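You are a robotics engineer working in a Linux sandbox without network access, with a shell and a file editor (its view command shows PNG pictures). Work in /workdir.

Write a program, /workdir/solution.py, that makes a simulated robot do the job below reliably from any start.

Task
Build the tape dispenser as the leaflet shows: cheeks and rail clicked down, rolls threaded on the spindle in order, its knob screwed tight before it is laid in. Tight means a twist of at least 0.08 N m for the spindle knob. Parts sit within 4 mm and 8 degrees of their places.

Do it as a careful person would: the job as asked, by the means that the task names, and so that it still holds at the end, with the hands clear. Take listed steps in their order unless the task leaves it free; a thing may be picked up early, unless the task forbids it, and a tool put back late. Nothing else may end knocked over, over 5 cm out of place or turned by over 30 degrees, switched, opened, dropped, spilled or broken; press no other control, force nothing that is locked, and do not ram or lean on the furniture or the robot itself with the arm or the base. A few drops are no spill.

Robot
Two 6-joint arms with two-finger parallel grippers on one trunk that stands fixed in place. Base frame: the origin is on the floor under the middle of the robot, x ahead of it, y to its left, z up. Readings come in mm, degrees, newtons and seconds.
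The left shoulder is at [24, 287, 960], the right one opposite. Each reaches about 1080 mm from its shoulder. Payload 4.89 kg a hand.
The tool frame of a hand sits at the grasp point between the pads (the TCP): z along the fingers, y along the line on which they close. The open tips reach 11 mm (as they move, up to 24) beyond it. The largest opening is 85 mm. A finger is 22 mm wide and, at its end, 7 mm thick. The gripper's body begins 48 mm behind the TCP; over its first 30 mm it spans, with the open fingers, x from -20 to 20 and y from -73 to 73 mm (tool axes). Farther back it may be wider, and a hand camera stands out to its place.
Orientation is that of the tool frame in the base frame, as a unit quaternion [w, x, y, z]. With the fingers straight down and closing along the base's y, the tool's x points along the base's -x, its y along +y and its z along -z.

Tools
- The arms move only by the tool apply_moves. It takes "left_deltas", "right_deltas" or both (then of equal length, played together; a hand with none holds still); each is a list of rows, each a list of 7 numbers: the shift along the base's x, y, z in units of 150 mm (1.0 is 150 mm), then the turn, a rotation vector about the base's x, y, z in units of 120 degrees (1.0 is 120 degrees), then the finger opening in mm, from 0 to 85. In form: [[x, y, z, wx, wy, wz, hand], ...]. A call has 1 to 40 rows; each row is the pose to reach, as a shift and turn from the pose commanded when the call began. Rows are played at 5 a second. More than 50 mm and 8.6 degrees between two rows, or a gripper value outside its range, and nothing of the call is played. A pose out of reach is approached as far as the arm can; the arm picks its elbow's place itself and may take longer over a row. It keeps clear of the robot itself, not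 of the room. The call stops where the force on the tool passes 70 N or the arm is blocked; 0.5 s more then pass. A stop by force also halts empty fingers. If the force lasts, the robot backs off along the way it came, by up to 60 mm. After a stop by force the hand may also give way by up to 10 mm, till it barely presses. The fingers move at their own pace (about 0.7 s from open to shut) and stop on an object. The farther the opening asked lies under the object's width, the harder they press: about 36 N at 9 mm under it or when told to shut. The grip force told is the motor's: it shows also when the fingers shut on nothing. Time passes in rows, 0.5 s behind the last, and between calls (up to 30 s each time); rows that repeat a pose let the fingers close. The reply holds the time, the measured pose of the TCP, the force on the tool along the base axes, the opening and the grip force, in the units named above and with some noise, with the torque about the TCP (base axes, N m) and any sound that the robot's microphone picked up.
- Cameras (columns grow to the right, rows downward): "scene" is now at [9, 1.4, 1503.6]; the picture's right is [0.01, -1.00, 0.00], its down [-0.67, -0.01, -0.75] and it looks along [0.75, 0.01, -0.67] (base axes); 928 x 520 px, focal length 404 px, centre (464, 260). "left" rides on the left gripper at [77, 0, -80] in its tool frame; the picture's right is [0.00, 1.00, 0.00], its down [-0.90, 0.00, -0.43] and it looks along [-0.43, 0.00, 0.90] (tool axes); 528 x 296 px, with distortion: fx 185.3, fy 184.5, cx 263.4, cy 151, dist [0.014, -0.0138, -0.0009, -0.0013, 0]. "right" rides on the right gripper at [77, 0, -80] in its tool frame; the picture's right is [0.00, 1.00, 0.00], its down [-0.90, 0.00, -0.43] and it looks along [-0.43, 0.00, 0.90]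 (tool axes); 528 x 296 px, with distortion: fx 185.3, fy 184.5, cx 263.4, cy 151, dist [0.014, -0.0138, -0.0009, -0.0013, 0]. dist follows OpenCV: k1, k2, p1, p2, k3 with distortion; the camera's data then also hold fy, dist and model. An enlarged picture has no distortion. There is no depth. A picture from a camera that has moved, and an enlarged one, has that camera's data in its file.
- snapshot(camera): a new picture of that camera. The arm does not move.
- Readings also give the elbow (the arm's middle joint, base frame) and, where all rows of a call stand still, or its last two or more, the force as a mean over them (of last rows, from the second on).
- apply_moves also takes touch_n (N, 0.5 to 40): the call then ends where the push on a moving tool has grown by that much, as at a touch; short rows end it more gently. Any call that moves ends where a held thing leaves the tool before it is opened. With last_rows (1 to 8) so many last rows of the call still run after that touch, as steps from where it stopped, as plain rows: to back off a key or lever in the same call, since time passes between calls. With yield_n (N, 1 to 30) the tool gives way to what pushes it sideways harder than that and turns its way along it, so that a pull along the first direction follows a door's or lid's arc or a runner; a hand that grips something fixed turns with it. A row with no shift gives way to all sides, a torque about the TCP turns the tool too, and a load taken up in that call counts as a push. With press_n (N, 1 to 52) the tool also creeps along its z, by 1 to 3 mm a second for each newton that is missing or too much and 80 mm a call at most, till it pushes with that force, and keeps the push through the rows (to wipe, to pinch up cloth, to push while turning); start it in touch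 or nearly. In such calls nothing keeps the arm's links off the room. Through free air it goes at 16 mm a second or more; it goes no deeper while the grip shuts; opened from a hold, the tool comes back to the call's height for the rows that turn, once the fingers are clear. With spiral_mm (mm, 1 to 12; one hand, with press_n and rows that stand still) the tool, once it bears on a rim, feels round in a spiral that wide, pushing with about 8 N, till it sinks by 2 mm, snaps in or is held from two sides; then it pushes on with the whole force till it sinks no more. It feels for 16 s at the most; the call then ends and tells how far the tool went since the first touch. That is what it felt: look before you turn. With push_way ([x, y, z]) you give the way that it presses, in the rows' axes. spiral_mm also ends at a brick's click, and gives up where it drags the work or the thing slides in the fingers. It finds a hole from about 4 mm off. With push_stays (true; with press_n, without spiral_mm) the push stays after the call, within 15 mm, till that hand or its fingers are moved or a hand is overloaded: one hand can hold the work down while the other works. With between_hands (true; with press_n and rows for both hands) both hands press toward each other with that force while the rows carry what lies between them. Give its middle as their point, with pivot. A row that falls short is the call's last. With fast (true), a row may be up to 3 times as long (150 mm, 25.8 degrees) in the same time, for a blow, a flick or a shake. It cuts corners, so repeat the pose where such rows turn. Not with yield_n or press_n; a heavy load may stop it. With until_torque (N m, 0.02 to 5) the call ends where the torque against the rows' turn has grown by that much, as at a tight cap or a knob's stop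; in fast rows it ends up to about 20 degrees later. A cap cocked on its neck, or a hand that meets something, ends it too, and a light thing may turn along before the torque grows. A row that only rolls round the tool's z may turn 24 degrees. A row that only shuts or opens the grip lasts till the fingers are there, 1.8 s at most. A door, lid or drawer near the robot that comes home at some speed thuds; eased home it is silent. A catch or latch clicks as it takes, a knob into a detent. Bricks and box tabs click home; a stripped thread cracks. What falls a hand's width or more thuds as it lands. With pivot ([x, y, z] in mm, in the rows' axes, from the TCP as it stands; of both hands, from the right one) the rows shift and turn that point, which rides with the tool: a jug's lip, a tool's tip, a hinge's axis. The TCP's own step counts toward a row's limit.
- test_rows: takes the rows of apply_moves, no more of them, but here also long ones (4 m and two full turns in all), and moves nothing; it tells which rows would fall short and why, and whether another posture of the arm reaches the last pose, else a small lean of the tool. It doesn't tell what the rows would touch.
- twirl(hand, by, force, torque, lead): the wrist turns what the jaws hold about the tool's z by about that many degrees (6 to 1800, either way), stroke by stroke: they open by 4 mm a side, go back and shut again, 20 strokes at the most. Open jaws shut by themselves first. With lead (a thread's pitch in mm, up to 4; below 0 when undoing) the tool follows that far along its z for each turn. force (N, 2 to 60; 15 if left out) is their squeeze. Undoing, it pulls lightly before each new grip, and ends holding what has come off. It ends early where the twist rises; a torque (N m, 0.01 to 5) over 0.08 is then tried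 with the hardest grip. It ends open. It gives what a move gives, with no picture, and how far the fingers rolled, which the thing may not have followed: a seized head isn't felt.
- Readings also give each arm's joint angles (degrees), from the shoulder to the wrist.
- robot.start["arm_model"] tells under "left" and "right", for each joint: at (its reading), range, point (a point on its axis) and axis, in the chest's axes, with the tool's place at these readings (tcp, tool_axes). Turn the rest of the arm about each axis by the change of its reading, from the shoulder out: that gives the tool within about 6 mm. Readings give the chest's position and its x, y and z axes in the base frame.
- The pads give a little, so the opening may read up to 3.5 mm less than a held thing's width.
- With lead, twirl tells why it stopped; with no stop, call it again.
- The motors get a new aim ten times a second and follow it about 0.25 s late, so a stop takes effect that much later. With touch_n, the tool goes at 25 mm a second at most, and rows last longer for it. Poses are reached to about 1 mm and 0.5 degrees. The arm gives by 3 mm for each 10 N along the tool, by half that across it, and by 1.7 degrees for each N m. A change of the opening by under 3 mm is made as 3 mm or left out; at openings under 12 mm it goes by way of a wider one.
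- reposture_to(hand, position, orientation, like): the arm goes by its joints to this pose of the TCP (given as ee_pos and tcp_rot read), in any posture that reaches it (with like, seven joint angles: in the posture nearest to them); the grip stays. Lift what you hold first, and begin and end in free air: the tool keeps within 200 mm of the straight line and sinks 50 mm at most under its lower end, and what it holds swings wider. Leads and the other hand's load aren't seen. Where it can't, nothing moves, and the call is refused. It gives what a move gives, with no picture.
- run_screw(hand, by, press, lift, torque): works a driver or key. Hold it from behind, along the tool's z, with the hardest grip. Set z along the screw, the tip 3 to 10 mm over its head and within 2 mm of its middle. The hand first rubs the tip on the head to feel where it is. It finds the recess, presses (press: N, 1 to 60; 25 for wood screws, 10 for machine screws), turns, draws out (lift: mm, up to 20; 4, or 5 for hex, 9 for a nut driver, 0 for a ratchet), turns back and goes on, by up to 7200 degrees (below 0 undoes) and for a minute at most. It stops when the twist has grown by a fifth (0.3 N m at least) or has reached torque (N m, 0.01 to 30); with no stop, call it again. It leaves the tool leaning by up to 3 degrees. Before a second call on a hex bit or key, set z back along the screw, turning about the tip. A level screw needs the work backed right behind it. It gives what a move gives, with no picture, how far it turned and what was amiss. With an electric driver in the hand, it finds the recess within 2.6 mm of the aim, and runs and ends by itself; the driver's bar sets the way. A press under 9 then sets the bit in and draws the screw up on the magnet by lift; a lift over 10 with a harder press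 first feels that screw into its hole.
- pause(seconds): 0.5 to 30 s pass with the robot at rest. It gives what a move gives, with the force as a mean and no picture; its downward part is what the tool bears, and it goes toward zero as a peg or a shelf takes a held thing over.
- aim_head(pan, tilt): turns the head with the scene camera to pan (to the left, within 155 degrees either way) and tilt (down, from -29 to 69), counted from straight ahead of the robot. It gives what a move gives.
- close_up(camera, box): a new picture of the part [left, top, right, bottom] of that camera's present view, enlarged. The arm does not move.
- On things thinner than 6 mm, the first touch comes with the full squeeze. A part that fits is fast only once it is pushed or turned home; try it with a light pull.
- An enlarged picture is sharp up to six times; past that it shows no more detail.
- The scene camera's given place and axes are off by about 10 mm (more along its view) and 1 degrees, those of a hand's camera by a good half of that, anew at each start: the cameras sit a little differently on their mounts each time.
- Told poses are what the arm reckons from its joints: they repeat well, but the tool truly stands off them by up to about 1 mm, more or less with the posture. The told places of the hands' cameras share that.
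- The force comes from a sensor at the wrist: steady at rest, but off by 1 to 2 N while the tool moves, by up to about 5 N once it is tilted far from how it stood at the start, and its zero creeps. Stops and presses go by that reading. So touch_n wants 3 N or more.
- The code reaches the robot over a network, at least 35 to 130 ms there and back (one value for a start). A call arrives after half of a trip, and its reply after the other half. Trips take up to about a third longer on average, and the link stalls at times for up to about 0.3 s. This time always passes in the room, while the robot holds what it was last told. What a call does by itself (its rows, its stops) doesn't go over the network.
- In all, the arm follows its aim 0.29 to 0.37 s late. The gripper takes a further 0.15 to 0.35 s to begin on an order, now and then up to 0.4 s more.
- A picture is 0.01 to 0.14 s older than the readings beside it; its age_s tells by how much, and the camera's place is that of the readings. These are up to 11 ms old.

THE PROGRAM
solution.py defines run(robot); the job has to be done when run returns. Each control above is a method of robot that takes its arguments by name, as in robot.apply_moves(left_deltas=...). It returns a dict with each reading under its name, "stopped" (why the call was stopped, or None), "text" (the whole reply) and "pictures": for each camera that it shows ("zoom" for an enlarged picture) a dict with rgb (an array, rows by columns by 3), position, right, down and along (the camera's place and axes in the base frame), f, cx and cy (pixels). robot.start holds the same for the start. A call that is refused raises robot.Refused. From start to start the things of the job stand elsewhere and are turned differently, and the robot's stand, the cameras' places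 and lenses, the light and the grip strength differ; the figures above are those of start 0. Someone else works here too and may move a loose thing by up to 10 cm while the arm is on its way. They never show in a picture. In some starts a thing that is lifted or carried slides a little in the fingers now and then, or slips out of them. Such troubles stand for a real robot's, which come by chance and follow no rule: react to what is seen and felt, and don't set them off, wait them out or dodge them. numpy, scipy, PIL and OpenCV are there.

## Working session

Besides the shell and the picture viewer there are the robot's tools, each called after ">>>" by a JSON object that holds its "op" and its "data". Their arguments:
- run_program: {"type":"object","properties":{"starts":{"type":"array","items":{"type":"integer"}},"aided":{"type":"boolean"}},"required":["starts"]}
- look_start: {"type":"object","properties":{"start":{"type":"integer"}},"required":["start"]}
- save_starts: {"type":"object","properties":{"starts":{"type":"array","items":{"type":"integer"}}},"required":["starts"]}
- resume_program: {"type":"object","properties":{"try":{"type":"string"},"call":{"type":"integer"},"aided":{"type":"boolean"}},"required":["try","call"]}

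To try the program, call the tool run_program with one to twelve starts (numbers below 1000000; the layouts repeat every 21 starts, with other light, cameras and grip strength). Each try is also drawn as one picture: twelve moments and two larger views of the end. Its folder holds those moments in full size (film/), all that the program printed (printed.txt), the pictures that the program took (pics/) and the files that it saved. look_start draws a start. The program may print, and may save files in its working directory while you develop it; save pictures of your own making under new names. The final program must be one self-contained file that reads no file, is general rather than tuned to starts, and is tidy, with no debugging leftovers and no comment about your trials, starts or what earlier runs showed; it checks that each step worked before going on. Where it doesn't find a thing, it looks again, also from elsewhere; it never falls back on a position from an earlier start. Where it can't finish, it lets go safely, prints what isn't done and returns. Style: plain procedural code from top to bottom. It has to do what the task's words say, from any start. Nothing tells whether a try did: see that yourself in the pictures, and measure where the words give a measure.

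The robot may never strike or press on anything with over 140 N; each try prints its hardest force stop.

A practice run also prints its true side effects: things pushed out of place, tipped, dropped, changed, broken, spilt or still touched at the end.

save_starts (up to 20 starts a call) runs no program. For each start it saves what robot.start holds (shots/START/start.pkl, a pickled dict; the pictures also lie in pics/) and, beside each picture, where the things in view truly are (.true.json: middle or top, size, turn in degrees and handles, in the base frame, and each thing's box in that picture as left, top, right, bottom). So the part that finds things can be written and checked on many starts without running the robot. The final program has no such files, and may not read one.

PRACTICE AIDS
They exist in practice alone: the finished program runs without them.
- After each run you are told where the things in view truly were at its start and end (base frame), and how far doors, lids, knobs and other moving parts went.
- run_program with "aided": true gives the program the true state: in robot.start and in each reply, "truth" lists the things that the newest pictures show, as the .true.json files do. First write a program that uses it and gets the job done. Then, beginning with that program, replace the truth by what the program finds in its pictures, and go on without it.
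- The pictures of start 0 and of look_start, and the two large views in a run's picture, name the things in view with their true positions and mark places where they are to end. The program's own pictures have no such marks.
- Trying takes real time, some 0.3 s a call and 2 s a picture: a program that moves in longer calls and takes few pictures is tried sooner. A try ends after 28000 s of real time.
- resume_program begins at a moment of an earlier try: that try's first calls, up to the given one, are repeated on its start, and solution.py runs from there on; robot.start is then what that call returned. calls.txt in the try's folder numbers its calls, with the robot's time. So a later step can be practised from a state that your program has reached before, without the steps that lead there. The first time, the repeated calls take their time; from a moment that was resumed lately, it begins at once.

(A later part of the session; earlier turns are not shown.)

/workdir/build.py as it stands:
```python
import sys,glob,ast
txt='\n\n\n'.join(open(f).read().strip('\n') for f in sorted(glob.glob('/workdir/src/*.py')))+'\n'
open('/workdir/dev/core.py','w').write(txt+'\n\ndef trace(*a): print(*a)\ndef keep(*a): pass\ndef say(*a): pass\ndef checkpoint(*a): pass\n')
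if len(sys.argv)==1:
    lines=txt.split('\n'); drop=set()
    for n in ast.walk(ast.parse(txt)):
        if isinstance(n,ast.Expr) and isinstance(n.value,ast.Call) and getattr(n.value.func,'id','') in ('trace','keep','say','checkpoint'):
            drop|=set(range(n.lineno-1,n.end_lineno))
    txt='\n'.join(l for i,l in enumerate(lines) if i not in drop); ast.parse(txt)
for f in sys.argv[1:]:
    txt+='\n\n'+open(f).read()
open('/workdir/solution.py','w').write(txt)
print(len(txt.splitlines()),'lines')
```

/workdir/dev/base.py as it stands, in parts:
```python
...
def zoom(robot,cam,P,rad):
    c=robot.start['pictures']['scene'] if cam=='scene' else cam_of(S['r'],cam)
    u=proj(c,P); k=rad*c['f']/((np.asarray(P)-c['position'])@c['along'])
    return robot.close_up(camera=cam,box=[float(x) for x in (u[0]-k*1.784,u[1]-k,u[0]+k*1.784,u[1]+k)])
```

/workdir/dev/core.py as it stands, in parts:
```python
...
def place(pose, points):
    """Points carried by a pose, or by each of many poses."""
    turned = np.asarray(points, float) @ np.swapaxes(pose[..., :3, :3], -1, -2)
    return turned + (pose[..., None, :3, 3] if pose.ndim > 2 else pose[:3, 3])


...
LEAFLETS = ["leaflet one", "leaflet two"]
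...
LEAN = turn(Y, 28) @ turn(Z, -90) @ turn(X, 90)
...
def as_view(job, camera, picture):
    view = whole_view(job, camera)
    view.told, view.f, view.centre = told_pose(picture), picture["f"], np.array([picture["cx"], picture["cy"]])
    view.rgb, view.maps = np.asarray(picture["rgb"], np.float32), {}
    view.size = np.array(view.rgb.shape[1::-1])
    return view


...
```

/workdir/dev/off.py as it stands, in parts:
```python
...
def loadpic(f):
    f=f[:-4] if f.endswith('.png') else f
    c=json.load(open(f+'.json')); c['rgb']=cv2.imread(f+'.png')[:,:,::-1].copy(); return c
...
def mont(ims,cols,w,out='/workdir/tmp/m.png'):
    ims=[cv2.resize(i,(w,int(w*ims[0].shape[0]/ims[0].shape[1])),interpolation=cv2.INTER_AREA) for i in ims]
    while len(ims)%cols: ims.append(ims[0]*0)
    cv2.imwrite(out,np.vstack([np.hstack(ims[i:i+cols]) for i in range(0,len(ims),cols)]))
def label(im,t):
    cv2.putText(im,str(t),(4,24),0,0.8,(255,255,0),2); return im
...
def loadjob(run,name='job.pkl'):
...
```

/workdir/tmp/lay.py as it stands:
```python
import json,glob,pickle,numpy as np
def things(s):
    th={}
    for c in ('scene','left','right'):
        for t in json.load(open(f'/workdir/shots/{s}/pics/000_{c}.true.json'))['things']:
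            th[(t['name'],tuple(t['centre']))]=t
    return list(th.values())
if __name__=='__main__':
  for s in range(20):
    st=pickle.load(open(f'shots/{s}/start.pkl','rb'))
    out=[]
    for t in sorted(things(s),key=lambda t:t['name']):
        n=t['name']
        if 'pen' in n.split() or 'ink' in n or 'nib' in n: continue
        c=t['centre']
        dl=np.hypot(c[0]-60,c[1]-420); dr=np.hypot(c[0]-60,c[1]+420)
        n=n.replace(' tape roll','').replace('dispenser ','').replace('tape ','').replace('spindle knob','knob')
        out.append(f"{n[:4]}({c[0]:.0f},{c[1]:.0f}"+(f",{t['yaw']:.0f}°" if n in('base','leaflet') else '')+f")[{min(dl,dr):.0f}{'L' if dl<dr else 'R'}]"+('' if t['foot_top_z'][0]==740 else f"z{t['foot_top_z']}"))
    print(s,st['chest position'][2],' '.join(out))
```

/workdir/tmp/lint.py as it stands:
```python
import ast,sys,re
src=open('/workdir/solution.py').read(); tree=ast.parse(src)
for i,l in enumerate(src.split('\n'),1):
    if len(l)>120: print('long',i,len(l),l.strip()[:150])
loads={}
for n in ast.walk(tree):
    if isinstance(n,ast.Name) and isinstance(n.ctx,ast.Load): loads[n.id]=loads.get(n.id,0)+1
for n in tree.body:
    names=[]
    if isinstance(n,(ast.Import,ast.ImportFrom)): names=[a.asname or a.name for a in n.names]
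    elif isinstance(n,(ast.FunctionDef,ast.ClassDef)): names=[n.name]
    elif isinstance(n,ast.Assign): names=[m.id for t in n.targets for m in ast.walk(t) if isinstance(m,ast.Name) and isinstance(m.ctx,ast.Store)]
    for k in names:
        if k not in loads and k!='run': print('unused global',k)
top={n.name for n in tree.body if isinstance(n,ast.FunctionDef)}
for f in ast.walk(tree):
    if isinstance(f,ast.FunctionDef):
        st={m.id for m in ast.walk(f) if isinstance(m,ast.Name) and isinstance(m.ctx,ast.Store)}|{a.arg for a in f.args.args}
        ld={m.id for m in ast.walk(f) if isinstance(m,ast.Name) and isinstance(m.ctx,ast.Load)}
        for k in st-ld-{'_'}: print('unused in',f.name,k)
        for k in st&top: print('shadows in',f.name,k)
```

```bash
cd /workdir && cat src/60_look.py
```

```text
# ---------------------------------------------------------------- finding things

DOWN = turn(Y, 180)
SURE, PLAIN = 0.2, 0.27


def overview(job):
    return as_view(job, "scene", job.robot.snapshot(camera="scene")["pictures"]["scene"])


def find_desk(job):
    """Finds roughly how the table stands, with the leaflets on it and the wall behind it."""
    spots = grid((400, 1300), (-700, 900), 20, TABLE_HEIGHT)
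    finds = search(job, overview(job), "desk", [turn(Z, yaw) for yaw in range(-75, 76, 3)], spots, 20, 1)
    if not finds:
        raise Setback("no table is in sight")
    job.things = {name: finds[0].pose @ stand for name, stand in FURNITURE.items()}


def fit_furniture(job, view, close_ups):
    """Settles where the table ends, and where on it the leaflets stand."""
    for name, depth in (("table", 54), (LEAFLETS[0], 18), (LEAFLETS[1], 18)):
        rough = job.things["table"] @ FURNITURE[name]
        rests = [shift(*-rough[:3, 3]) @ rough @ turn(Z, yaw) for yaw in range(-4, 5)]
        for found in search(job, view, name, rests, place(rough, grid((-depth, depth), (-120, 120), 6)), 6, 1):
            rough = found.pose
        job.things[name] = fit(job, [view, *close_ups], name, rough, 12).pose
    job.things["wall"] = job.things["table"]


def table_pictures(job):
    """Close-ups from the head, each with the spots on its third of the table."""
    pictures = []
    for middle in (-460, 0, 460):
        corners = list(product((-330, 300), (middle - 300, middle + 300), (0, 60)))
        view = close_up(job, "scene", place(job.things["table"], corners))
        pictures.append((view, place(job.things["table"], grid((-320, 300), (middle - 240, middle + 240), 4))))
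    return pictures


def paleness(job, view, base, offsets):
    """For each peg of the base, the greatest brightness at some offsets from its foot."""
    points = place(base, np.array([(x, y, BASE_TOP) for x, y in PEGS])[:, None] + offsets)
    return sample(smoothed(view, 0.7), project(view, eye_of(job, view), points)[0]).mean(2).max(1)


def right_way_round(job, views, base):
    """The base's outline suits two poses; in the true one the pale pegs show against its dark top."""
    return max((base, base @ turn(Z, 180)),
               key=lambda way: sum(paleness(job, view, way, [rise * Z]).sum() for view in views for rise in (5, 8)))


def credit(job, view, name, pose):
    """How far a find is believed, from 0 to 1: not if it is off the table, all but hidden, or a base without pegs."""
    inner = probes(kind_of(name), pose, eye_of(job, view))[2]
    belief = ramp(in_sight(job, view, name, pose, inner).sum(), 0, 0.6 * len(inner) + 1)
    if name == "base" and CHEEKS[0] in job.loose:
        pegs, top = [paleness(job, view, right_way_round(job, [view], pose), offsets)
                     for offsets in (grid((-2, 2), (-3, 3), 2, 7), [(-9, 0, 3), (9, 0, 3)])]
        belief *= ramp(np.median(pegs - top), -0.1, 0.25)
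    return belief * (inset_of(place(inverse(job.things["table"]) @ pose, middle_of(kind_of(name)))) > 0)


def resting_finds(job, name, pictures, toppled=False):
    """Places on the table where pictures, each given with the spots to try, may show a part; the likeliest first."""
    rests, finds = resting_poses(kind_of(name), toppled), []
    for view, spots in pictures if rests else []:
        spots = likely_spots(job, view, name, spots, place(rests[0], middle_of(kind_of(name)))[2] + 4)
        for found in search(job, view, name, rests, spots, 4, 4):
            found.merit *= credit(job, view, name, found.pose)
            finds.append(found)
    return sorted(finds, key=lambda found: -found.merit)


def spots_round(point, radius, height):
    spots = grid((-radius, radius), (-radius, radius), 4)
    return spots[np.linalg.norm(spots, axis=1) <= radius] + [*point[:2], height]


def centre_of(job, name):
    return place(job.things[name], middle_of(kind_of(name)))


def map_clutter(job, view):
    """Maps whatever else stands on the table, as far as its outline in the picture could reach.
    A later picture only takes away from the map."""
    saturation = colours(job, view)[1]
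    contrast = np.linalg.norm(np.gradient(smoothed(view, 1.0), axis=(0, 1)), axis=(0, 3))
    odd = ((saturation > 0.3) | (contrast > 0.12)) & (inset_of(on_table(job, view)) > 25)
    odd = ndimage.binary_opening(ndimage.binary_closing(odd & ~covered(job, view, 9)), iterations=2)
    odd = ndimage.binary_dilation(odd, iterations=2) | blocked_by_robot(job, view)
    cells = np.moveaxis(np.indices((100, 175, 30)), 0, -1) * CLUTTER_CELL + CLUTTER_CORNER
    pixels = project(view, eye_of(job, view), place(job.things["table"], cells))[0]
    taken = sample(odd.astype(np.float32), pixels.reshape(100, -1, 2)).reshape(cells.shape[:3]) > 0.5
    taken = np.logical_and.accumulate(taken & (inset_of(cells) > 25) & (cells[..., 2] < 125), axis=2)
    if job.clutter is not None:
        taken &= job.clutter < 0
    job.clutter = (ndimage.distance_transform_edt(~taken) - 0.5) * CLUTTER_CELL if taken.any() else None


def looking_poses(point, distances, pitches):
    """Tool poses from which the hand's camera sees a point clear of the fingers."""
    return np.array([shift(*point) @ turn(Z, yaw) @ turn(Y, pitch) @ DOWN @ shift(-15, 0, -distance)
                     for yaw, pitch, distance in product(range(0, 360, 15), pitches, distances)])


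def go_and_look(job, points, rate, distances=(170, 240, 320)):
    """Takes the empty hand that can best see some points there, and returns a picture of them or None.
    `rate` tells how good a view would be, below zero for useless."""
    poses, options = looking_poses(points.mean(0), distances, range(-60, 61, 15)), []
    for hand in [hand for hand in HANDS if not job.load[hand]]:
        joints = joints_for(hand, poses)
        effort = np.abs(joints - joints_for(hand, job.tool[hand])).sum(1) / 3000
        easy = [index for index in np.argsort(effort) if joint_room(joints[index]) > 8]
        easy = np.array(easy, int)[clearance(job, hand, poses[easy], 85) > 45]
        for index in easy[::len(easy) // 40 + 1]:
            worth = rate(whole_view(supposing(job, tool={hand: poses[index]}), hand))
            options += [(worth - effort[index] + waver(job), hand, poses[index])] if worth > 0 else []
    if not options:
        return None
    _, hand, pose = max(options, key=lambda option: option[0])
    if not job.load[OTHER[hand]]:
        park(job, OTHER[hand])
    travel(job, hand, pose)
    return close_up(job, hand, points)


def find_again(job, name, view, radius, twist):
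    """Looks for a thing near its known place, turned by at most `twist`; None if it isn't there."""
    pose, middle = job.things[name], centre_of(job, name) * [1, 1, 0]
    unmoved = appraise(job, view, name, pose, 4)
    if not unmoved.sightings:
        return unmoved
    rests = [turn(Z, yaw) @ shift(*-middle) @ pose for yaw in np.arange(-twist, twist + 1, 5)]
    finds = [unmoved] + search(job, view, name, rests, spots_round(middle, radius, 0), 4, 2)
    found = max(finds, key=lambda find: (find.merit + find.support / 4)
                * (1 + 0.35 * np.exp(-(apart(find.pose, pose)[0] * 4 / max(radius, 24)) ** 2)))
    trace("again", name, view.camera, round(found.support, 2), round(found.merit, 2))
    return found if found.support > 0.4 or found.support > 0.27 and found.merit > SURE / 2 else None


def blended(job, view, name, seen):
    """Weighs the pose in which a picture shows a thing against the one that it was thought to have.
    A picture tells little along its line of sight, and the less, the flatter it looks."""
    pose, before = job.things[name], centre_of(job, name)
    ray = unit(before - eye_of(job, view)[:3, 3])
    ways = unit([ray * [1, 1, 0], np.cross(Z, ray)])
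    move = ways @ (place(seen, middle_of(kind_of(name))) - before)
    blur = 0.5 / np.array([max(abs(ray[2]), 0.15), 1]) ** 3
    doubt = 2 * (1 + (np.sum(move ** 2 / (2 + blur)) / 8) ** 2)
    shares = doubt / (doubt + blur)
    spin = turn(step_between(pose, seen)[1], shares.mean())
    trace("look", name, np.round(move, 1), np.round(shares, 2))
    return shift(*before + (shares * move) @ ways) @ spin @ shift(*-before) @ pose


def find_in(job, view, name):
    """Corrects a thing's place by a picture, and returns by how much. After a big jump it is searched for anew.
    A lying cheek is nearly square, so it is tried in every turn."""
    kind, pose, before = kind_of(name), job.things[name], centre_of(job, name)
    twist = 0 if SHAPES[kind][0].round and abs(pose[2, 2]) > 0.9 else 180 if kind == "cheek" and pose[2, 1] > 0.9 else 5
    found = find_again(job, name, view, 24, twist)
    keep(job, name, view, pose, found.pose if found else pose)
    if found:
        job.things[name] = blended(job, view, name, found.pose)
    moved = np.linalg.norm(centre_of(job, name) - before)
    if not found or moved > 19 or twist and apart(pose, found.pose)[1] > 25:
        job.last_seen[name] = centre_of(job, name)
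        raise Setback(f"the {name} is not where it was")
    return moved


def look_again(job, hand, name):
    """After a setback the thing has just been checked on, so its faint outline in the right place will do."""
    view = picture_of(job, hand, kind_of(name), job.things[name], 20)
    if job.setbacks and not find_again(job, name, view, 24, 0):
        if fit(job, [view], name, job.things[name], 4).support > 0.2:
            return 0.0
    return find_in(job, view, name)


def check_on(job, name):
    """Makes sure from close by that a thing is where it is thought to be, and the bare base the right way round."""
    view = go_and_look(job, points_round(centre_of(job, name), 110), lambda view: share_in_sight(job, view, name) - 0.2)
    if view:
        park(job, view.camera)
    find_in(job, view or picture_of(job, "scene", kind_of(name), job.things[name], 20), name)
    if view and name == "base" and CHEEKS[0] in job.loose and CHEEKS[0] not in job.seats:
        job.things[name] = right_way_round(job, [view], job.things[name])


def rail_holes_down(job):
    """Looks at one of the rail's two narrow sides, and turns its pose so that the holes are on its underside."""
    pose = job.things["rail"]
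    flip = shift(z=24) @ turn(Y, 180)
    sides = [pose, pose @ flip]
    line = along_line((-45, 0, -0.1), (45, 0, -0.1), 0.5)

    def sight(view, side):
        facing = unit(side[:3, 3] - eye_of(job, view)[:3, 3]) @ side[:3, 2]
        return min(facing, 0.7) * in_sight(job, view, "rail", pose, place(side, line[::8])).mean() - 0.25

    view = go_and_look(job, points_round(centre_of(job, "rail"), 65),
                       lambda view: max(sight(view, side) for side in sides), (110, 170, 250))
    if view is None:
        return False
    side = max(sides, key=lambda side: sight(view, side))
    find_in(job, view, "rail")
    side = job.things["rail"] @ inverse(pose) @ side
    job.things["rail"] = side if shows_holes(job, view, side) else side @ flip
    park(job, view.camera)
    return True


def shows_holes(job, view, side):
    """Whether the underside of the rail, in a given pose, has two narrow dark spots as far apart as its pegs."""
    spots = grid((-54, 54), (-2, 2), 1, -0.1)
    pixels = project(view, eye_of(job, view), place(side, spots))[0]
    brightness = sample(view.rgb, pixels.reshape(5, -1, 2)).sum(2) + 10
    brightness = ndimage.uniform_filter(brightness, 3)
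    darkness = (brightness / ndimage.grey_closing(brightness, (1, 11))).min(0)
    trace("holes", np.round(np.min(np.maximum(darkness[:-60], darkness[60:])), 2))
    return np.maximum(darkness[:-60], darkness[60:]).min() < 0.72


def adjust_cameras(job, sightings, views, widths):
    """Finds how the cameras sit on their mounts, together with the places of the things that they saw and with how
    far the arm stood off its told pose in each of the hands' views. `sightings` holds pairs of a thing's name and its
    edges in one picture; a sighting that misses by more than the width of a round counts for little in that round."""
    cameras, names = list(job.mounts), sorted({name for name, _ in sightings})
    leeway = np.array([30, 30, 5] * len(names) + [6, 6, 8, 0.7, 0.7, 0.7] * len(cameras)
                      + [0.8, 0.8, 0.8, 0.13, 0.13, 0.13] * len(views))

    def unpack(values):
        moves, sixes = values[:3 * len(names)].reshape(-1, 3), values[3 * len(names):].reshape(-1, 6)
        return ({name: shift(x, y) @ job.things[name] @ turn(job.things[name][2, :3], yaw)
                 for name, (x, y, yaw) in zip(names, moves)},
                {camera: job.mounts[camera] @ nudge(six) for camera, six in zip(cameras, sixes)},
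                {id(view): view.told @ nudge(six) for view, six in zip(views, sixes[len(cameras):])})

    def misses(values):
        poses, mounts, stands = unpack(values)
        parts = []
        for name, found in sightings:
            eye = stands.get(id(found.view), found.view.told) @ mounts[found.view.camera]
            moved = project(found.view, eye, place(poses[name], found.local))[0] - found.pixels
            parts.append(((moved * found.normals).sum(1) - found.aim) * found.trust / np.hypot(found.scale, 1.7))
        return parts

    def weighted(values, weights):
        return np.concatenate([values / leeway] + [weight * miss for weight, miss in zip(weights, misses(values))])

    values = np.zeros(len(leeway))
    for width in widths:
        weights = [np.sqrt(200 / len(miss)) / (1 + np.mean(miss ** 2) / width ** 2) for miss in misses(values)]
        values = least_squares(weighted, values, loss="soft_l1", x_scale=leeway, max_nfev=6, args=[weights]).x
    poses, job.mounts, _ = unpack(values)
    job.things.update(poses)
    for _, found in sightings:
        found.view.maps.clear()


def calibrate(job, sightings):
    """Looks at a few parts from several sides with each hand, to learn how the three cameras sit."""
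    parts = [name for name in PARTS if name in job.things]
    middle = np.median([centre_of(job, name) for name in parts], 0)
    targets = sorted([name for name in parts if name not in ("knob", "roll pink")],
                     key=lambda name: np.linalg.norm(centre_of(job, name) - middle))[:4]
    marks = np.array([centre_of(job, name) + 70 * way for name in targets for way in (X, -X, Y, -Y)])
    views = []
    for hand in HANDS:
        poses = np.concatenate([looking_poses(middle - [back, 0, 0], (200, 260), (-30, 0, 30)) for back in (0, 90)])
        poses = poses[(poses[:, 2, 3] > TABLE_HEIGHT + 190) & (joint_room(joints_for(hand, poses)) > 10)]
        poses = poses[clearance(job, hand, poses, 85) > 60]
        if len(poses) < 4:
            raise Setback(f"the {hand} hand finds no places to look from")
        chosen = [poses[apart(poses, DOWN)[1].argmin()]]
        while len(chosen) < 4:
            chosen.append(poses[np.min([apart(poses, pose)[1] for pose in chosen], 0).argmax()])
        for pose in chosen[:1] + sorted(chosen[1:], key=lambda pose: -abs(joints_for(hand, pose)[0, 5])):
            travel(job, hand, pose)
            views.append(close_up(job, hand, marks))
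        park(job, hand)
    for radius, widths in ((60, (12, 6, 3, 1.5, 0.7)), (8, (1.5, 0.7, 0.4))):
        close = []
        for view, name in product(views, [name for name in PARTS if name in job.things]):
            if in_picture(view, project(view, eye_of(job, view), centre_of(job, name))[0], 20):
                found = find_again(job, name, view, radius, 0)
                if found:
                    close += [(name, edges) for edges in fit(job, [view], name, found.pose, 4, UPRIGHT).sightings]
        trace(len(close))
        adjust_cameras(job, sightings + close, views, widths)


def share_in_sight(job, view, name, focus=None):
    """How much of the side that a thing turns to the camera is not hidden. What is near a focus counts most."""
    edges = probes(kind_of(name), job.things[name], eye_of(job, view))[0]
    weights = None if focus is None else np.exp(-np.linalg.norm(edges - focus, axis=1) / 30)
    return np.average(in_sight(job, view, name, job.things[name], edges), weights=weights)


def points_round(point, radius):
    return np.vstack([point + ring(radius, height, radius) for height in (0, 40)])


def any_finds(job, name, view, spots):
    """How a picture may show a part that was dropped: on the table, over its seat, or askew on something else.
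    Each pose comes with the changes that it allows and with a weight."""
    flat = resting_finds(job, name, [(view, spots)])[:2] + resting_finds(job, name, [(view, spots)], True)[:2]
    finds = [(found, FLAT, 1.15) for found in flat]
    host, seat = job.seats.get(name, (None, None))
    if host in job.things:
        poses = [raised(job.things[host] @ seat, rise) for rise in range(0, 111, 10)]
        over = [appraise(job, view, name, pose, 7, RISING) for pose in poses]
        finds.append((max(over, key=lambda found: found.merit), FREE, 1.1))
    if name != "base":
        askew = search(job, view, name, askew_poses(kind_of(name)), stray_spots(job, view, name, spots), 5, 16, FREE)
        finds += [(found, FREE, 1.0) for found in askew[:6]]
    return [find for find in finds if find[0].merit > SURE / 2]


def has_room(job, name, pose):
    """Whether a part could be at a pose: resting on something, and not in the place of another thing. A part that
    lies as it is handed out may itself have been taken for clutter."""
    kind, others = kind_of(name), without(job, [name])
    if abs(pose[2, :3] @ RESTS[kind][0][0][2, :3]) > 0.999:
        others.clutter = None
    room = room_at(others, place(pose, skin(kind, 9.0)[0]), ("table", "wall"))
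    rise = lowest_of(kind, pose) - TABLE_HEIGHT
    return rise > -4 and min(rise, room.min()) < 6 and np.mean(room < -1.5) < 0.15


def identify(job, name, view, spots):
    """Looks for a part in a hand's picture, however it lies, and makes sure of it from a second side."""
    finds = any_finds(job, name, view, spots)
    if not finds:
        return
    likeliest = max(finds, key=lambda find: find[0].merit * find[2])[0].pose
    trial, middle = supposing(job, things={name: likeliest}), place(likeliest, middle_of(kind_of(name)))

    def novelty(other):
        sides = np.linalg.norm(unit(other.told[:3, 3] - middle) - unit(view.told[:3, 3] - middle))
        return min(sides, 0.7) * share_in_sight(trial, other, name) - np.linalg.norm(other.told[:3, 3] - middle) / 3000

    views = [view, go_and_look(job, points_round(middle, 60 + size_of(kind_of(name)) / 2), novelty)]
    views, most = [view for view in views if view], SURE * 0.8
    for first, freedom, weight in finds:
        ray = view.told[:3, 3] - place(first.pose, middle_of(kind_of(name)))
        starts = [shift(*rise * ray / ray[2]) @ first.pose for rise in ((0, 9, 18, 27) if freedom is FREE else [0])]
        found = max([fit(job, views, name, start, 10, freedom) for start in starts], key=lambda found: found.support)
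        found = fit(job, views, name, found.pose, 4, freedom)
        merit = weight * found.support * np.mean([colour_merit(job, view, name, found.pose) for view in views])
        merit *= max(credit(job, view, name, found.pose) for view in views)
        trace("candidate", name, weight, round(found.support, 2), round(merit, 2), np.round(place(found.pose, middle_of(kind_of(name)))), np.round(found.pose[2, :3], 2))
        if merit > most and has_room(job, name, found.pose):
            pose, most = plainest(kind_of(name), found.pose), merit
            job.things[name] = right_way_round(job, views, pose) if name == "base" else pose
    keep(job, name, views[0], likeliest, job.things.get(name, likeliest), views[1:])


def hunt(job, name, leads):
    """Looks for a part with the hands' cameras: at some leads, then all over the table. The hands keep above it."""
    table, seen = job.things["table"], []
    middle = np.median([centre_of(job, other) for other in PARTS if other in job.things] + leads, 0)
    points = place(table, grid((-220, 20), (-500, 100), 200))
    for point in [*leads, *leads[:1], *points[np.argsort(np.linalg.norm(points - middle, axis=1))]]:
        spots = spots_round(point, 150, TABLE_HEIGHT)
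        unseen = spots[inset_of(place(inverse(table), spots)) > 0][::40] + 12 * Z
        for view in seen:
            unseen = unseen[~in_sight(job, view, "table", table, unseen)]
        job.headroom = bounds_of(kind_of(name))[1, 2]
        view = len(unseen) > 3 and go_and_look(job, points_round(point, 150),
                                               lambda view: in_sight(job, view, "table", table, unseen).mean())
        if view:
            seen.append(view)
            identify(job, name, view, spots)
        if name in job.things:
            break
    for hand in HANDS:
        park(job, hand)
    job.headroom = 0.0


def retrieve(job, name, pictures):
    """Finds a part whose place isn't known. One that was dropped, or missed from close by, may lie in any way."""
    finds = resting_finds(job, name, pictures)[:1]
    if finds and finds[0].merit > PLAIN and name not in job.last_seen:
        views = [edges.view for edges in finds[0].sightings]
        job.things[name] = right_way_round(job, views, finds[0].pose) if name == "base" else finds[0].pose
    else:
        finds = sorted(finds + resting_finds(job, name, pictures, True)[:1], key=lambda found: -found.merit)
        leads = [place(found.pose, middle_of(kind_of(name))) for found in finds if found.merit > SURE]
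        leads.insert(int(bool(finds) and finds[0].merit > PLAIN), job.last_seen.get(name))
        hunt(job, name, [np.append(lead[:2], TABLE_HEIGHT) for lead in leads if lead is not None])
    trace("found", name, name in job.things and np.round(job.things[name][:3, 3]), finds and round(finds[0].merit, 2))
    if name in job.things:
        job.last_seen.pop(name, None)
        map_clutter(job, overview(job))


def take_stock(job):
    """Checks from the head that the loose parts lie where they were, and looks for those that don't."""
    for hand in HANDS:
        park(job, hand)
    pictures, job.headroom = table_pictures(job), 0.0
    for name in job.last_seen:
        job.things.pop(name, None)
    for name in list(job.last_seen):
        retrieve(job, name, pictures)
    for name in [name for name in job.loose if name in job.things]:
        view = max([view for view, _ in pictures], key=lambda view: share_in_sight(job, view, name))
        found = find_again(job, name, view, 4, 0)
        if (not found or apart(found.pose, job.things[name])[0] > 8) and share_in_sight(job, view, name) > 0.7:
            trace("gone", name)
            del job.things[name]
    for name in job.loose:
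        if name not in job.things and name not in job.last_seen:
            retrieve(job, name, pictures)


def survey(job):
    """Finds all that the job needs, and learns how the cameras sit."""
    job.things, job.clutter, job.mounts = {}, None, {camera: np.eye(4) for camera in PICTURE_SIZE}
    for hand in HANDS:
        follow(job, hand, arc(hand, job.tool[hand], arm_at(hand, PARKED)[0][0], None), 45.0)
    find_desk(job)
    for hand in HANDS:
        park(job, hand)
    sightings, pictures = [], table_pictures(job)
    for name in PARTS:
        found = next(iter(resting_finds(job, name, pictures)), None)
        trace(name, found and '%.2f/%.2f' % (found.support, found.merit))
        if found and found.merit > SURE:
            if name == "base":
                view = found.sightings[0].view
                found = fit(job, [view], name, right_way_round(job, [view], found.pose), 3)
            job.things[name] = found.pose
            sightings += [(name, edges) for edges in found.sightings]
    calibrate(job, sightings)
    view = overview(job)
    fit_furniture(job, view, [picture for picture, _ in pictures])
    map_clutter(job, view)
    for name in [name for name in PARTS if name not in job.things]:
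        retrieve(job, name, pictures)
```

```bash
cd /workdir && cat > tmp/s7.py <<'EOF'
import sys; sys.path.insert(0,'/workdir/dev')
from off import *
import os,re
runs={}
for d in sorted(glob.glob('/workdir/runs/0[5-9]*_start*')):
    if os.path.exists(d+'/end.pkl') and len(glob.glob(d+'/c*.pkl'))>8: runs[int(d.split('start')[1])%21]=d
ims=[]
for L in sorted(runs):
    d=runs[L]; cs=sorted(glob.glob(d+'/c*.pkl'),key=lambda f:int(re.findall(r'c(\d+)\.pkl',f)[0]))
    job=loadjob(os.path.basename(d),os.path.basename(cs[0]))
    best=None
    for f in sorted(glob.glob(d+'/pics/*zoom.png'))[:3]:
        p=loadpic(f); v=as_view(job,'scene',p) if False else None
        R=np.array([p['right'],p['down'],p['along']]); 
        P=place(job.things[LEAFLETS[1]]@LEAN,[(-210,297,0),(210,297,0),(210,0,0),(-210,0,0)])
        q=(P-p['position'])@R.T; u=q[:,:2]/q[:,2:]*p['f']+[p['cx'],p['cy']]
        h,w=p['rgb'].shape[:2]; ins=np.clip(u,0,[w,h]); a=cv2.contourArea(ins.astype(np.float32))/cv2.contourArea(u.astype(np.float32))
        if best is None or a>best[0]: best=(a,u,p)
    a,u,p=best
    H=cv2.getPerspectiveTransform(u.astype(np.float32),np.float32([(0,0),(420,0),(420,297),(0,297)]))
    ims.append(label(cv2.warpPerspective(p['rgb'][:,:,::-1].copy(),H,(420,297))[110:],L))
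mont(ims,3,420)
print(len(ims))
EOF
python tmp/s7.py
```

```text
21
```

View /workdir/tmp/m.png

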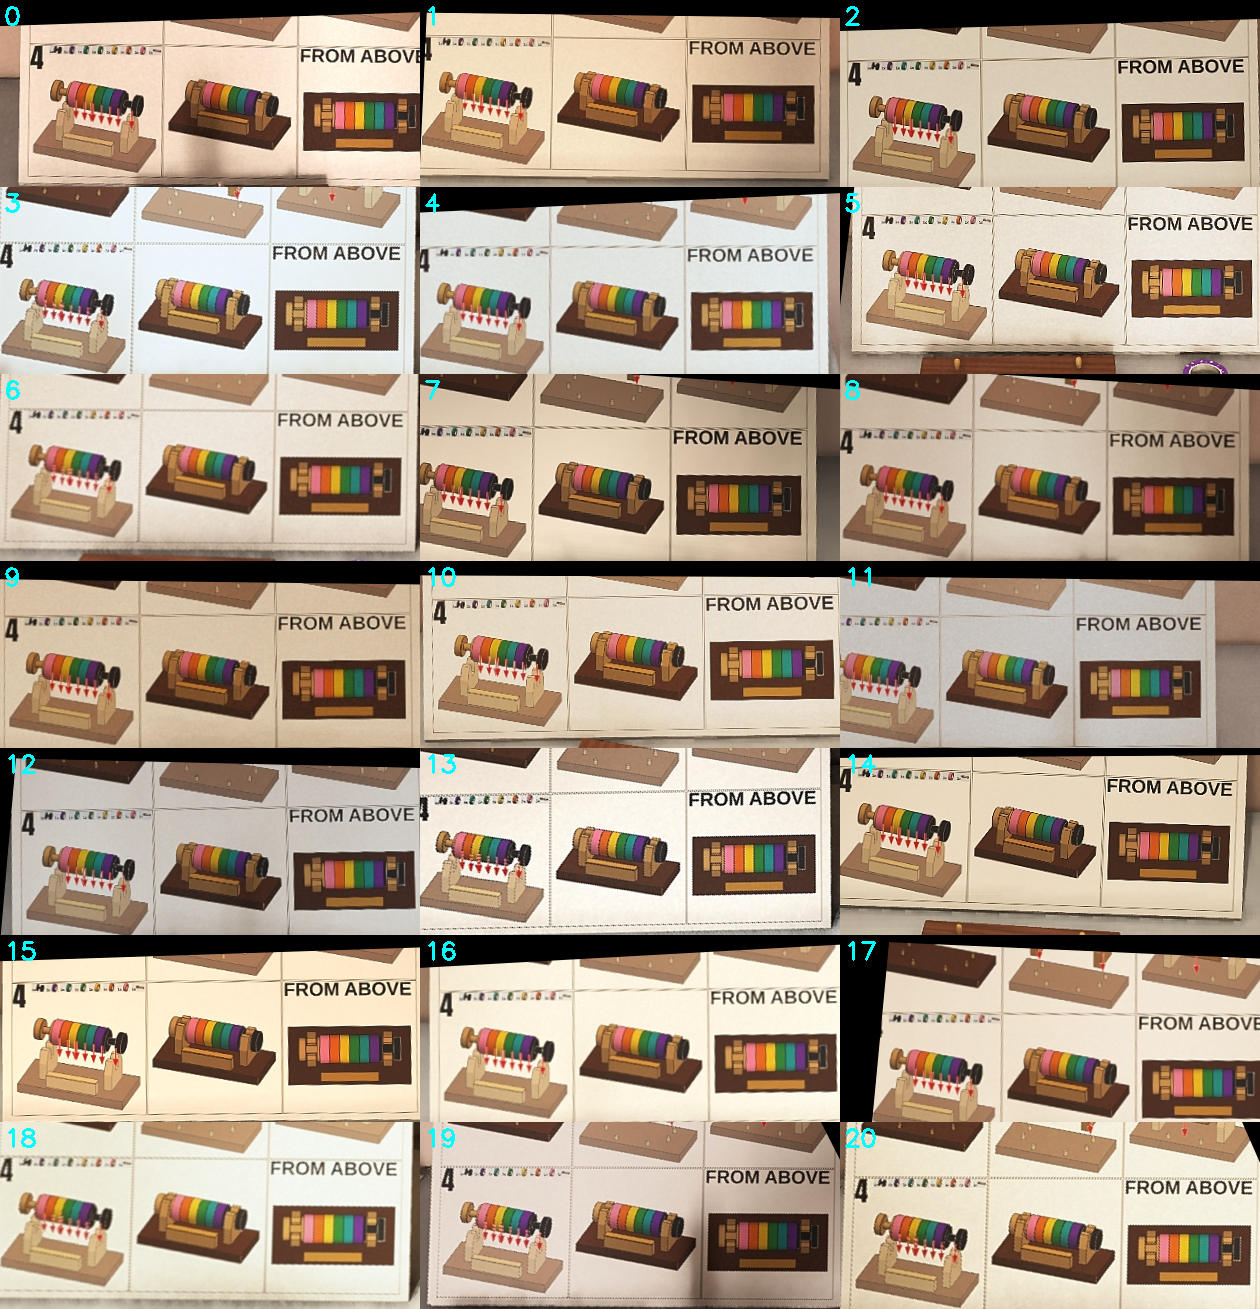

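```bash
cd /workdir && python build.py && python tmp/lint.py; cp solution.py tmp/final_c.py; grep -nE "trace|keep\(|say\(|checkpoint|pickle|open\(|imwrite|imread|truth|debug|TODO|start [0-9]" solution.py; awk 'length>120{print FILENAME": "FNR": "length}' solution.py; grep -n "#" solution.py | grep -v "# -----"; python -c "import ast;ast.parse(open('solution.py').read())"; grep -n "print(" solution.py; grep -n "def look_at_load" -A16 solution.py; grep -n "def draw_base" -A24 solution.py
```

```text
2397 lines
unused in colour_merit tally
169:# the ways in which a thing can rest, each with the turn about the upright after which it looks the same
532:# the shifts and turns that a fit may make
749:# hue, its spread and the least saturation
1416:# lines on which the fingers can close: a point between the pads, the line's direction, the width there
2371:            print(f"Setback: {trouble}.")
2396:        print("The hands could not be brought clear.")
2397:    print("Not done: " + ", ".join(title for title, *_ in left) + "." if left else "The tape dispenser is built.")
1600:def look_at_load(job, hand, cameras):
1601-    """Finds how a held thing sits in the hand. The spindle may have slid by a roll or two, which only the colours
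1602-    show; after a setback anything may have swung far round between the pads."""
1603-    check_load(job, hand)
1604-    load = job.load[hand]
1605-    views = [picture_of(job, camera, kind_of(load.name), held_pose(job, hand), 10) for camera in cameras]
1606-    guesses = [max([slide_of(job, hand, views, reach) for reach in (3, 6, 10, 15)], key=lambda guess: guess[0])]
1607-    if guesses[0][0] < 0.47 and job.setbacks:
1608-        guesses += [slide_of(job, hand, views, 7, swing) for swing in (-50, -35, -20, 20, 35, 50)]
1609-    if load.name == "spindle" and colour_merit(job, views[0], load.name, guesses[0][1]) < 0.35:
1610-        guesses += [slide_of(job, hand, views, 6, 0, along) for along in (-35, -30, -25, -20, -15, -10, 10, 15, 20)]
1611-    _, pose = max(guesses, key=lambda guess: guess[0] + colour_merit(job, views[0], load.name, guess[1]) / 3)
1612-    load.grip = inverse(job.tool[hand]) @ pose
1613-
1614-
1615-def let_go(job, hand):
1616-    """Opens the fingers and draws them back."""
2063:def draw_base(job):
2064-    """Draws and turns the base a little if it is too far off to work on."""
2065-    arrange(job, ["base"], lambda job: True)
2066-    if job.home is None:
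2067-        check_on(job, "base")
2068-        job.home = job.things["base"]
2069-    comfort = base_comfort(job)
2070-    goals = handier_base_poses(job) if comfort < 0.5 - 0.2 * job.setbacks else []
2071-    comforts = [min(base_comfort(supposing(job, things={"base": goal})), 0.8) for goal in goals]
2072-    if max(comforts, default=comfort) < comfort + 0.15:
2073-        return
2074-    goal = goals[np.argmax(comforts)]
2075-    plan = arrange(job, ["base"], lambda job: plan_drawing_base(job, goal), ["base"])
2076-    reach_for(job, plan.hand, "base", plan.grasp)
2077-    shut_on(job, plan.hand, "base", plan.grasp)
2078-    glide(job, plan.hand, goal @ inverse(job.things["base"]) @ job.tool[plan.hand], 4)
2079-    job.things["base"] = goal
2080-    let_go(job, plan.hand)
2081-    look_again(job, plan.hand, "base")
2082-    park(job, plan.hand)
2083-
2084-
2085-def press_with_fingertips(job, hand, name, grasp):
2086-    """Where the grip can't push hard enough, the shut fingertips press on top of a part that sits on its pegs."""
2087-    x, clicks = np.copysign(13, -grasp.hold[0, 2]) if name in CHEEKS else 0, job.clicks
```

>>> {"op": "run_program", "data": {"starts": [714,716,719,724,727,731]}}

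```text
start 714: the program ran to its end; ended at 1064 s after 370 calls; force stops 0; side effects: none; picture: runs/063_start714/film.png
truly, at the start (base frame, mm): dispenser base middle [968.0, 4.0, 755.0], turned -85.0 degrees; tape spindle middle [859.0, 18.0, 809.0], turned -135.0 degrees; pink tape roll middle [912.0, -177.0, 747.0], turned 11.0 degrees; orange tape roll middle [845.0, -69.0, 747.0], turned -108.0 degrees; yellow tape roll middle [940.0, -280.0, 747.0], turned 46.0 degrees; green tape roll middle [759.0, -73.0, 747.0], turned 88.0 degrees; teal tape roll middle [731.0, -243.0, 747.0], turned 18.0 degrees; purple tape roll middle [773.0, -157.0, 747.0], turned -5.0 degrees; dispenser cheek middle [823.0, 139.0, 747.0], turned 111.0 degrees; dispenser cheek middle [770.0, 38.0, 747.0], turned -143.0 degrees; tape rail middle [966.0, 326.0, 747.0], turned 169.0 degrees; spindle knob middle [730.0, 123.0, 756.0], turned -52.0 degrees; green ink cartridge middle [755.0, 350.0, 775.0], turned -180.0 degrees; red pen barrel middle [805.0, 350.0, 805.0], turned 180.0 degrees; red ink cartridge middle [755.0, 400.0, 775.0], turned -180.0 degrees; blue pen barrel middle [805.0, 400.0, 805.0], turned 180.0 degrees
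truly, at the end (base frame, mm): dispenser base middle [930.0, 2.0, 755.0], turned -94.0 degrees; tape spindle middle [941.0, 13.0, 797.0], turned -4.0 degrees; pink tape roll middle [944.0, 41.0, 796.0], turned 176.0 degrees; orange tape roll middle [942.0, 26.0, 796.0], turned 176.0 degrees; yellow tape roll middle [941.0, 9.0, 796.0], turned 176.0 degrees; green tape roll middle [940.0, -6.0, 796.0], turned -5.0 degrees; teal tape roll middle [938.0, -21.0, 796.0], turned -5.0 degrees; purple tape roll middle [938.0, -36.0, 797.0], turned 176.0 degrees; dispenser cheek middle [944.0, 60.0, 787.0], turned 86.0 degrees; dispenser cheek middle [935.0, -57.0, 787.0], turned 85.0 degrees; tape rail middle [897.0, 5.0, 773.0], turned -94.0 degrees; spindle knob middle [936.0, -60.0, 797.0], turned 176.0 degrees
The tape dispenser is built.

start 716: the program ran to its end; ended at 1036 s after 361 calls; force stops 0; side effects: none; picture: runs/063_start716/film.png
truly, at the start (base frame, mm): dispenser base middle [845.0, -63.0, 755.0], turned 82.0 degrees; tape spindle middle [746.0, -85.0, 809.0], turned 82.0 degrees; pink tape roll middle [1002.0, -243.0, 747.0], turned 35.0 degrees; orange tape roll middle [735.0, 34.0, 747.0], turned -97.0 degrees; yellow tape roll middle [854.0, -236.0, 747.0], turned 73.0 degrees; green tape roll middle [686.0, 137.0, 747.0], turned 39.0 degrees; teal tape roll middle [750.0, -229.0, 747.0], turned 14.0 degrees; purple tape roll middle [672.0, -213.0, 747.0], turned -109.0 degrees; dispenser cheek middle [1044.0, 264.0, 747.0], turned 72.0 degrees; dispenser cheek middle [733.0, 256.0, 747.0], turned -1.0 degrees; tape rail middle [868.0, 183.0, 747.0], turned 109.0 degrees; spindle knob middle [744.0, -157.0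, 756.0], turned 40.0 degrees; red pen barrel middle [755.0, 350.0, 805.0], turned 180.0 degrees; green ink cartridge middle [705.0, 350.0, 775.0], turned 180.0 degrees; blue pen barrel middle [755.0, 400.0, 805.0], turned 180.0 degrees; red ink cartridge middle [705.0, 400.0, 775.0], turned 180.0 degrees
truly, at the end (base frame, mm): dispenser base middle [845.0, -63.0, 755.0], turned 82.0 degrees; tape spindle middle [833.0, -72.0, 797.0], turned 172.0 degrees; pink tape roll middle [829.0, -101.0, 796.0], turned 172.0 degrees; orange tape roll middle [831.0, -86.0, 796.0], turned -8.0 degrees; yellow tape roll middle [834.0, -68.0, 796.0], turned 172.0 degrees; green tape roll middle [836.0, -53.0, 796.0], turned 172.0 degrees; teal tape roll middle [838.0, -38.0, 796.0], turned 172.0 degrees; purple tape roll middle [840.0, -23.0, 796.0], turned -8.0 degrees; dispenser cheek middle [843.0, -3.0, 787.0], turned -98.0 degrees; dispenser cheek middle [826.0, -120.0, 787.0], turned -99.0 degrees; tape rail middle [877.0, -68.0, 773.0], turned 82.0 degrees; spindle knob middle [843.0, 0.0, 797.0], turned 172.0 degrees; green ink cartridge middle [705.0, 350.0, 775.0], turned 180.0 degrees
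The tape dispenser is built.

start 719: the program ran to its end; ended at 1070 s after 376 calls; force stops 0; side effects: none; picture: runs/063_start719/film.png
truly, at the start (base frame, mm): dispenser base middle [900.0, 59.0, 755.0], turned -88.0 degrees; tape spindle middle [722.0, 214.0, 809.0], turned 133.0 degrees; pink tape roll middle [696.0, -147.0, 747.0], turned -38.0 degrees; orange tape roll middle [844.0, -224.0, 747.0], turned 104.0 degrees; yellow tape roll middle [1018.0, -258.0, 747.0], turned 66.0 degrees; green tape roll middle [759.0, 114.0, 747.0], turned 138.0 degrees; teal tape roll middle [771.0, -250.0, 747.0], turned -106.0 degrees; purple tape roll middle [925.0, -123.0, 747.0], turned 169.0 degrees; dispenser cheek middle [786.0, -82.0, 747.0], turned -82.0 degrees; dispenser cheek middle [903.0, 290.0, 747.0], turned 69.0 degrees; tape rail middle [775.0, 37.0, 747.0], turned 1.0 degrees; spindle knob middle [700.0, -24.0, 756.0], turned 76.0 degrees; red pen barrel middle [755.0, 350.0, 805.0], turned 180.0 degrees; green ink cartridge middle [705.0, 350.0, 775.0], turned 180.0 degrees; blue pen barrel middle [755.0, 400.0, 805.0], turned 180.0 degrees; red ink cartridge middle [705.0, 400.0, 775.0], turned 180.0 degrees
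truly, at the end (base frame, mm): dispenser base middle [860.0, 57.0, 755.0], turned -88.0 degrees; tape spindle middle [870.0, 68.0, 797.0], turned 2.0 degrees; pink tape roll middle [870.0, 97.0, 796.0], turned -178.0 degrees; orange tape roll middle [870.0, 82.0, 796.0], turned 2.0 degrees; yellow tape roll middle [870.0, 64.0, 796.0], turned 2.0 degrees; green tape roll middle [871.0, 49.0, 796.0], turned 2.0 degrees; teal tape roll middle [871.0, 34.0, 796.0], turned -178.0 degrees; purple tape roll middle [872.0, 19.0, 796.0], turned -178.0 degrees; dispenser cheek middle [868.0, 116.0, 787.0], turned 92.0 degrees; dispenser cheek middle [872.0, -2.0, 787.0], turned -88.0 degrees; tape rail middle [827.0, 56.0, 773.0], turned -88.0 degrees; spindle knob middle [873.0, -5.0, 797.0], turned 2.0 degrees; green ink cartridge middle [705.0, 350.0, 775.0], turned 180.0 degrees
Setback: the left arm was stopped: stopped in row 14 (left hand): the force on the tool changed by as much as was asked; the commanded pose now lies on the row's line, as far along as the tool got.
The tape dispenser is built.

start 724: the program ran to its end; ended at 999 s after 349 calls; force stops 0; side effects: none; picture: runs/063_start724/film.png
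truly, at the start (base frame, mm): dispenser base middle [864.0, 41.0, 755.0], turned 166.0 degrees; tape spindle middle [700.0, -244.0, 809.0], turned -19.0 degrees; pink tape roll middle [776.0, -248.0, 747.0], turned 81.0 degrees; orange tape roll middle [777.0, -76.0, 747.0], turned 163.0 degrees; yellow tape roll middle [936.0, -232.0, 747.0], turned -74.0 degrees; green tape roll middle [853.0, -215.0, 747.0], turned -14.0 degrees; teal tape roll middle [931.0, -82.0, 747.0], turned 89.0 degrees; purple tape roll middle [694.0, -39.0, 747.0], turned -144.0 degrees; dispenser cheek middle [679.0, 59.0, 747.0], turned -146.0 degrees; dispenser cheek middle [953.0, 274.0, 747.0], turned -124.0 degrees; tape rail middle [732.0, 186.0, 747.0], turned 66.0 degrees; spindle knob middle [709.0, -141.0, 756.0], turned 15.0 degrees; red pen barrel middle [755.0, 350.0, 805.0], turned 180.0 degrees; blue pen barrel middle [755.0, 400.0, 805.0], turned 180.0 degrees; green ink cartridge middle [705.0, 350.0, 775.0], turned 180.0 degrees; green pen barrel middle [755.0, 450.0, 805.0], turned 180.0 degrees
truly, at the end (base frame, mm): dispenser base middle [864.0, 41.0, 755.0], turned 166.0 degrees; tape spindle middle [872.0, 28.0, 797.0], turned 76.0 degrees; pink tape roll middle [900.0, 22.0, 796.0], turned 76.0 degrees; orange tape roll middle [886.0, 25.0, 796.0], turned -104.0 degrees; yellow tape roll middle [869.0, 29.0, 796.0], turned -104.0 degrees; green tape roll middle [854.0, 33.0, 796.0], turned 76.0 degrees; teal tape roll middle [839.0, 37.0, 796.0], turned 76.0 degrees; purple tape roll middle [824.0, 40.0, 796.0], turned -104.0 degrees; dispenser cheek middle [919.0, 17.0, 787.0], turned -14.0 degrees; dispenser cheek middle [805.0, 45.0, 787.0], turned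 -14.0 degrees; tape rail middle [872.0, 73.0, 773.0], turned 166.0 degrees; spindle knob middle [801.0, 46.0, 797.0], turned 76.0 degrees; green ink cartridge middle [705.0, 350.0, 775.0], turned 180.0 degrees
The tape dispenser is built.

start 727: the program ran to its end; ended at 1018 s after 353 calls; force stops 0; side effects: none; picture: runs/063_start727/film.png
truly, at the start (base frame, mm): dispenser base middle [636.0, 66.0, 755.0], turned 46.0 degrees; tape spindle middle [450.0, 129.0, 809.0], turned 138.0 degrees; pink tape roll middle [517.0, -110.0, 747.0], turned -50.0 degrees; orange tape roll middle [366.0, -72.0, 747.0], turned 88.0 degrees; yellow tape roll middle [408.0, -140.0, 747.0], turned 48.0 degrees; green tape roll middle [320.0, -13.0, 747.0], turned -156.0 degrees; teal tape roll middle [536.0, -228.0, 747.0], turned 60.0 degrees; purple tape roll middle [788.0, 173.0, 747.0], turned -16.0 degrees; dispenser cheek middle [470.0, 37.0, 747.0], turned -145.0 degrees; dispenser cheek middle [571.0, 223.0, 747.0], turned 127.0 degrees; tape rail middle [670.0, 236.0, 747.0], turned 45.0 degrees; spindle knob middle [441.0, -42.0, 756.0], turned -135.0 degrees; leaflet middle [768.0, -97.0, 873.0], turned -135.0 degrees; red pen barrel middle [781.0, 350.0, 805.0], turned 135.0 degrees; green ink cartridge middle [746.0, 385.0, 775.0], turned 135.0 degrees; blue pen barrel middle [817.0, 385.0, 805.0], turned 135.0 degrees
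truly, at the end (base frame, mm): dispenser base middle [636.0, 66.0, 755.0], turned 45.0 degrees; tape spindle middle [621.0, 64.0, 797.0], turned -45.0 degrees; pink tape roll middle [601.0, 44.0, 796.0], turned 135.0 degrees; orange tape roll middle [611.0, 55.0, 796.0], turned -45.0 degrees; yellow tape roll middle [623.0, 67.0, 796.0], turned -45.0 degrees; green tape roll middle [633.0, 78.0, 796.0], turned 134.0 degrees; teal tape roll middle [645.0, 89.0, 796.0], turned -45.0 degrees; purple tape roll middle [656.0, 100.0, 796.0], turned 135.0 degrees; dispenser cheek middle [670.0, 115.0, 787.0], turned -135.0 degrees; dispenser cheek middle [587.0, 31.0, 787.0], turned -135.0 degrees; tape rail middle [659.0, 43.0, 773.0], turned 45.0 degrees; spindle knob middle [673.0, 117.0, 797.0], turned 135.0 degrees
The tape dispenser is built.

start 731: the program ran to its end; ended at 1335 s after 434 calls; force stops 0; side effects: none; picture: runs/063_start731/film.png
truly, at the start (base frame, mm): dispenser base middle [950.0, -40.0, 755.0], turned -90.0 degrees; tape spindle middle [720.0, 10.0, 809.0], turned 49.0 degrees; pink tape roll middle [742.0, -67.0, 747.0], turned -150.0 degrees; orange tape roll middle [828.0, -170.0, 747.0], turned 134.0 degrees; yellow tape roll middle [955.0, -291.0, 747.0], turned -109.0 degrees; green tape roll middle [866.0, -67.0, 747.0], turned -85.0 degrees; teal tape roll middle [841.0, -285.0, 747.0], turned 69.0 degrees; purple tape roll middle [729.0, -253.0, 747.0], turned -87.0 degrees; dispenser cheek middle [904.0, 107.0, 747.0], turned 126.0 degrees; dispenser cheek middle [925.0, 216.0, 747.0], turned 73.0 degrees; tape rail middle [763.0, 130.0, 747.0], turned 74.0 degrees; spindle knob middle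 [802.0, 18.0, 756.0], turned 25.0 degrees; green ink cartridge middle [755.0, 300.0, 775.0], turned 180.0 degrees; red pen barrel middle [805.0, 300.0, 805.0], turned 180.0 degrees; red ink cartridge middle [755.0, 350.0, 775.0], turned 180.0 degrees; blue pen barrel middle [805.0, 350.0, 805.0], turned 180.0 degrees
truly, at the end (base frame, mm): dispenser base middle [934.0, -37.0, 755.0], turned -90.0 degrees; tape spindle middle [944.0, -26.0, 797.0], turned -180.0 degrees; pink tape roll middle [945.0, 2.0, 796.0], turned 0.0 degrees; orange tape roll middle [945.0, -13.0, 796.0], turned 0.0 degrees; yellow tape roll middle [945.0, -30.0, 796.0], turned 177.0 degrees; green tape roll middle [945.0, -45.0, 796.0], turned 179.0 degrees; teal tape roll middle [945.0, -60.0, 796.0], turned 180.0 degrees; purple tape roll middle [945.0, -75.0, 796.0], turned -180.0 degrees; dispenser cheek middle [944.0, 22.0, 787.0], turned 90.0 degrees; dispenser cheek middle [944.0, -96.0, 787.0], turned -90.0 degrees; tape rail middle [901.0, -37.0, 773.0], turned 90.0 degrees; spindle knob middle [945.0, -99.0, 797.0], turned -180.0 degrees
Setback: the right arm was stopped: stopped in row 6 (right hand): the held thing left the tool; the commanded pose is now the measured one.
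Setback: the base is not where it was.
Setback: the fingers closed to 52 mm at the base.
Setback: the base is not where it was.
The tape dispenser is built.
```

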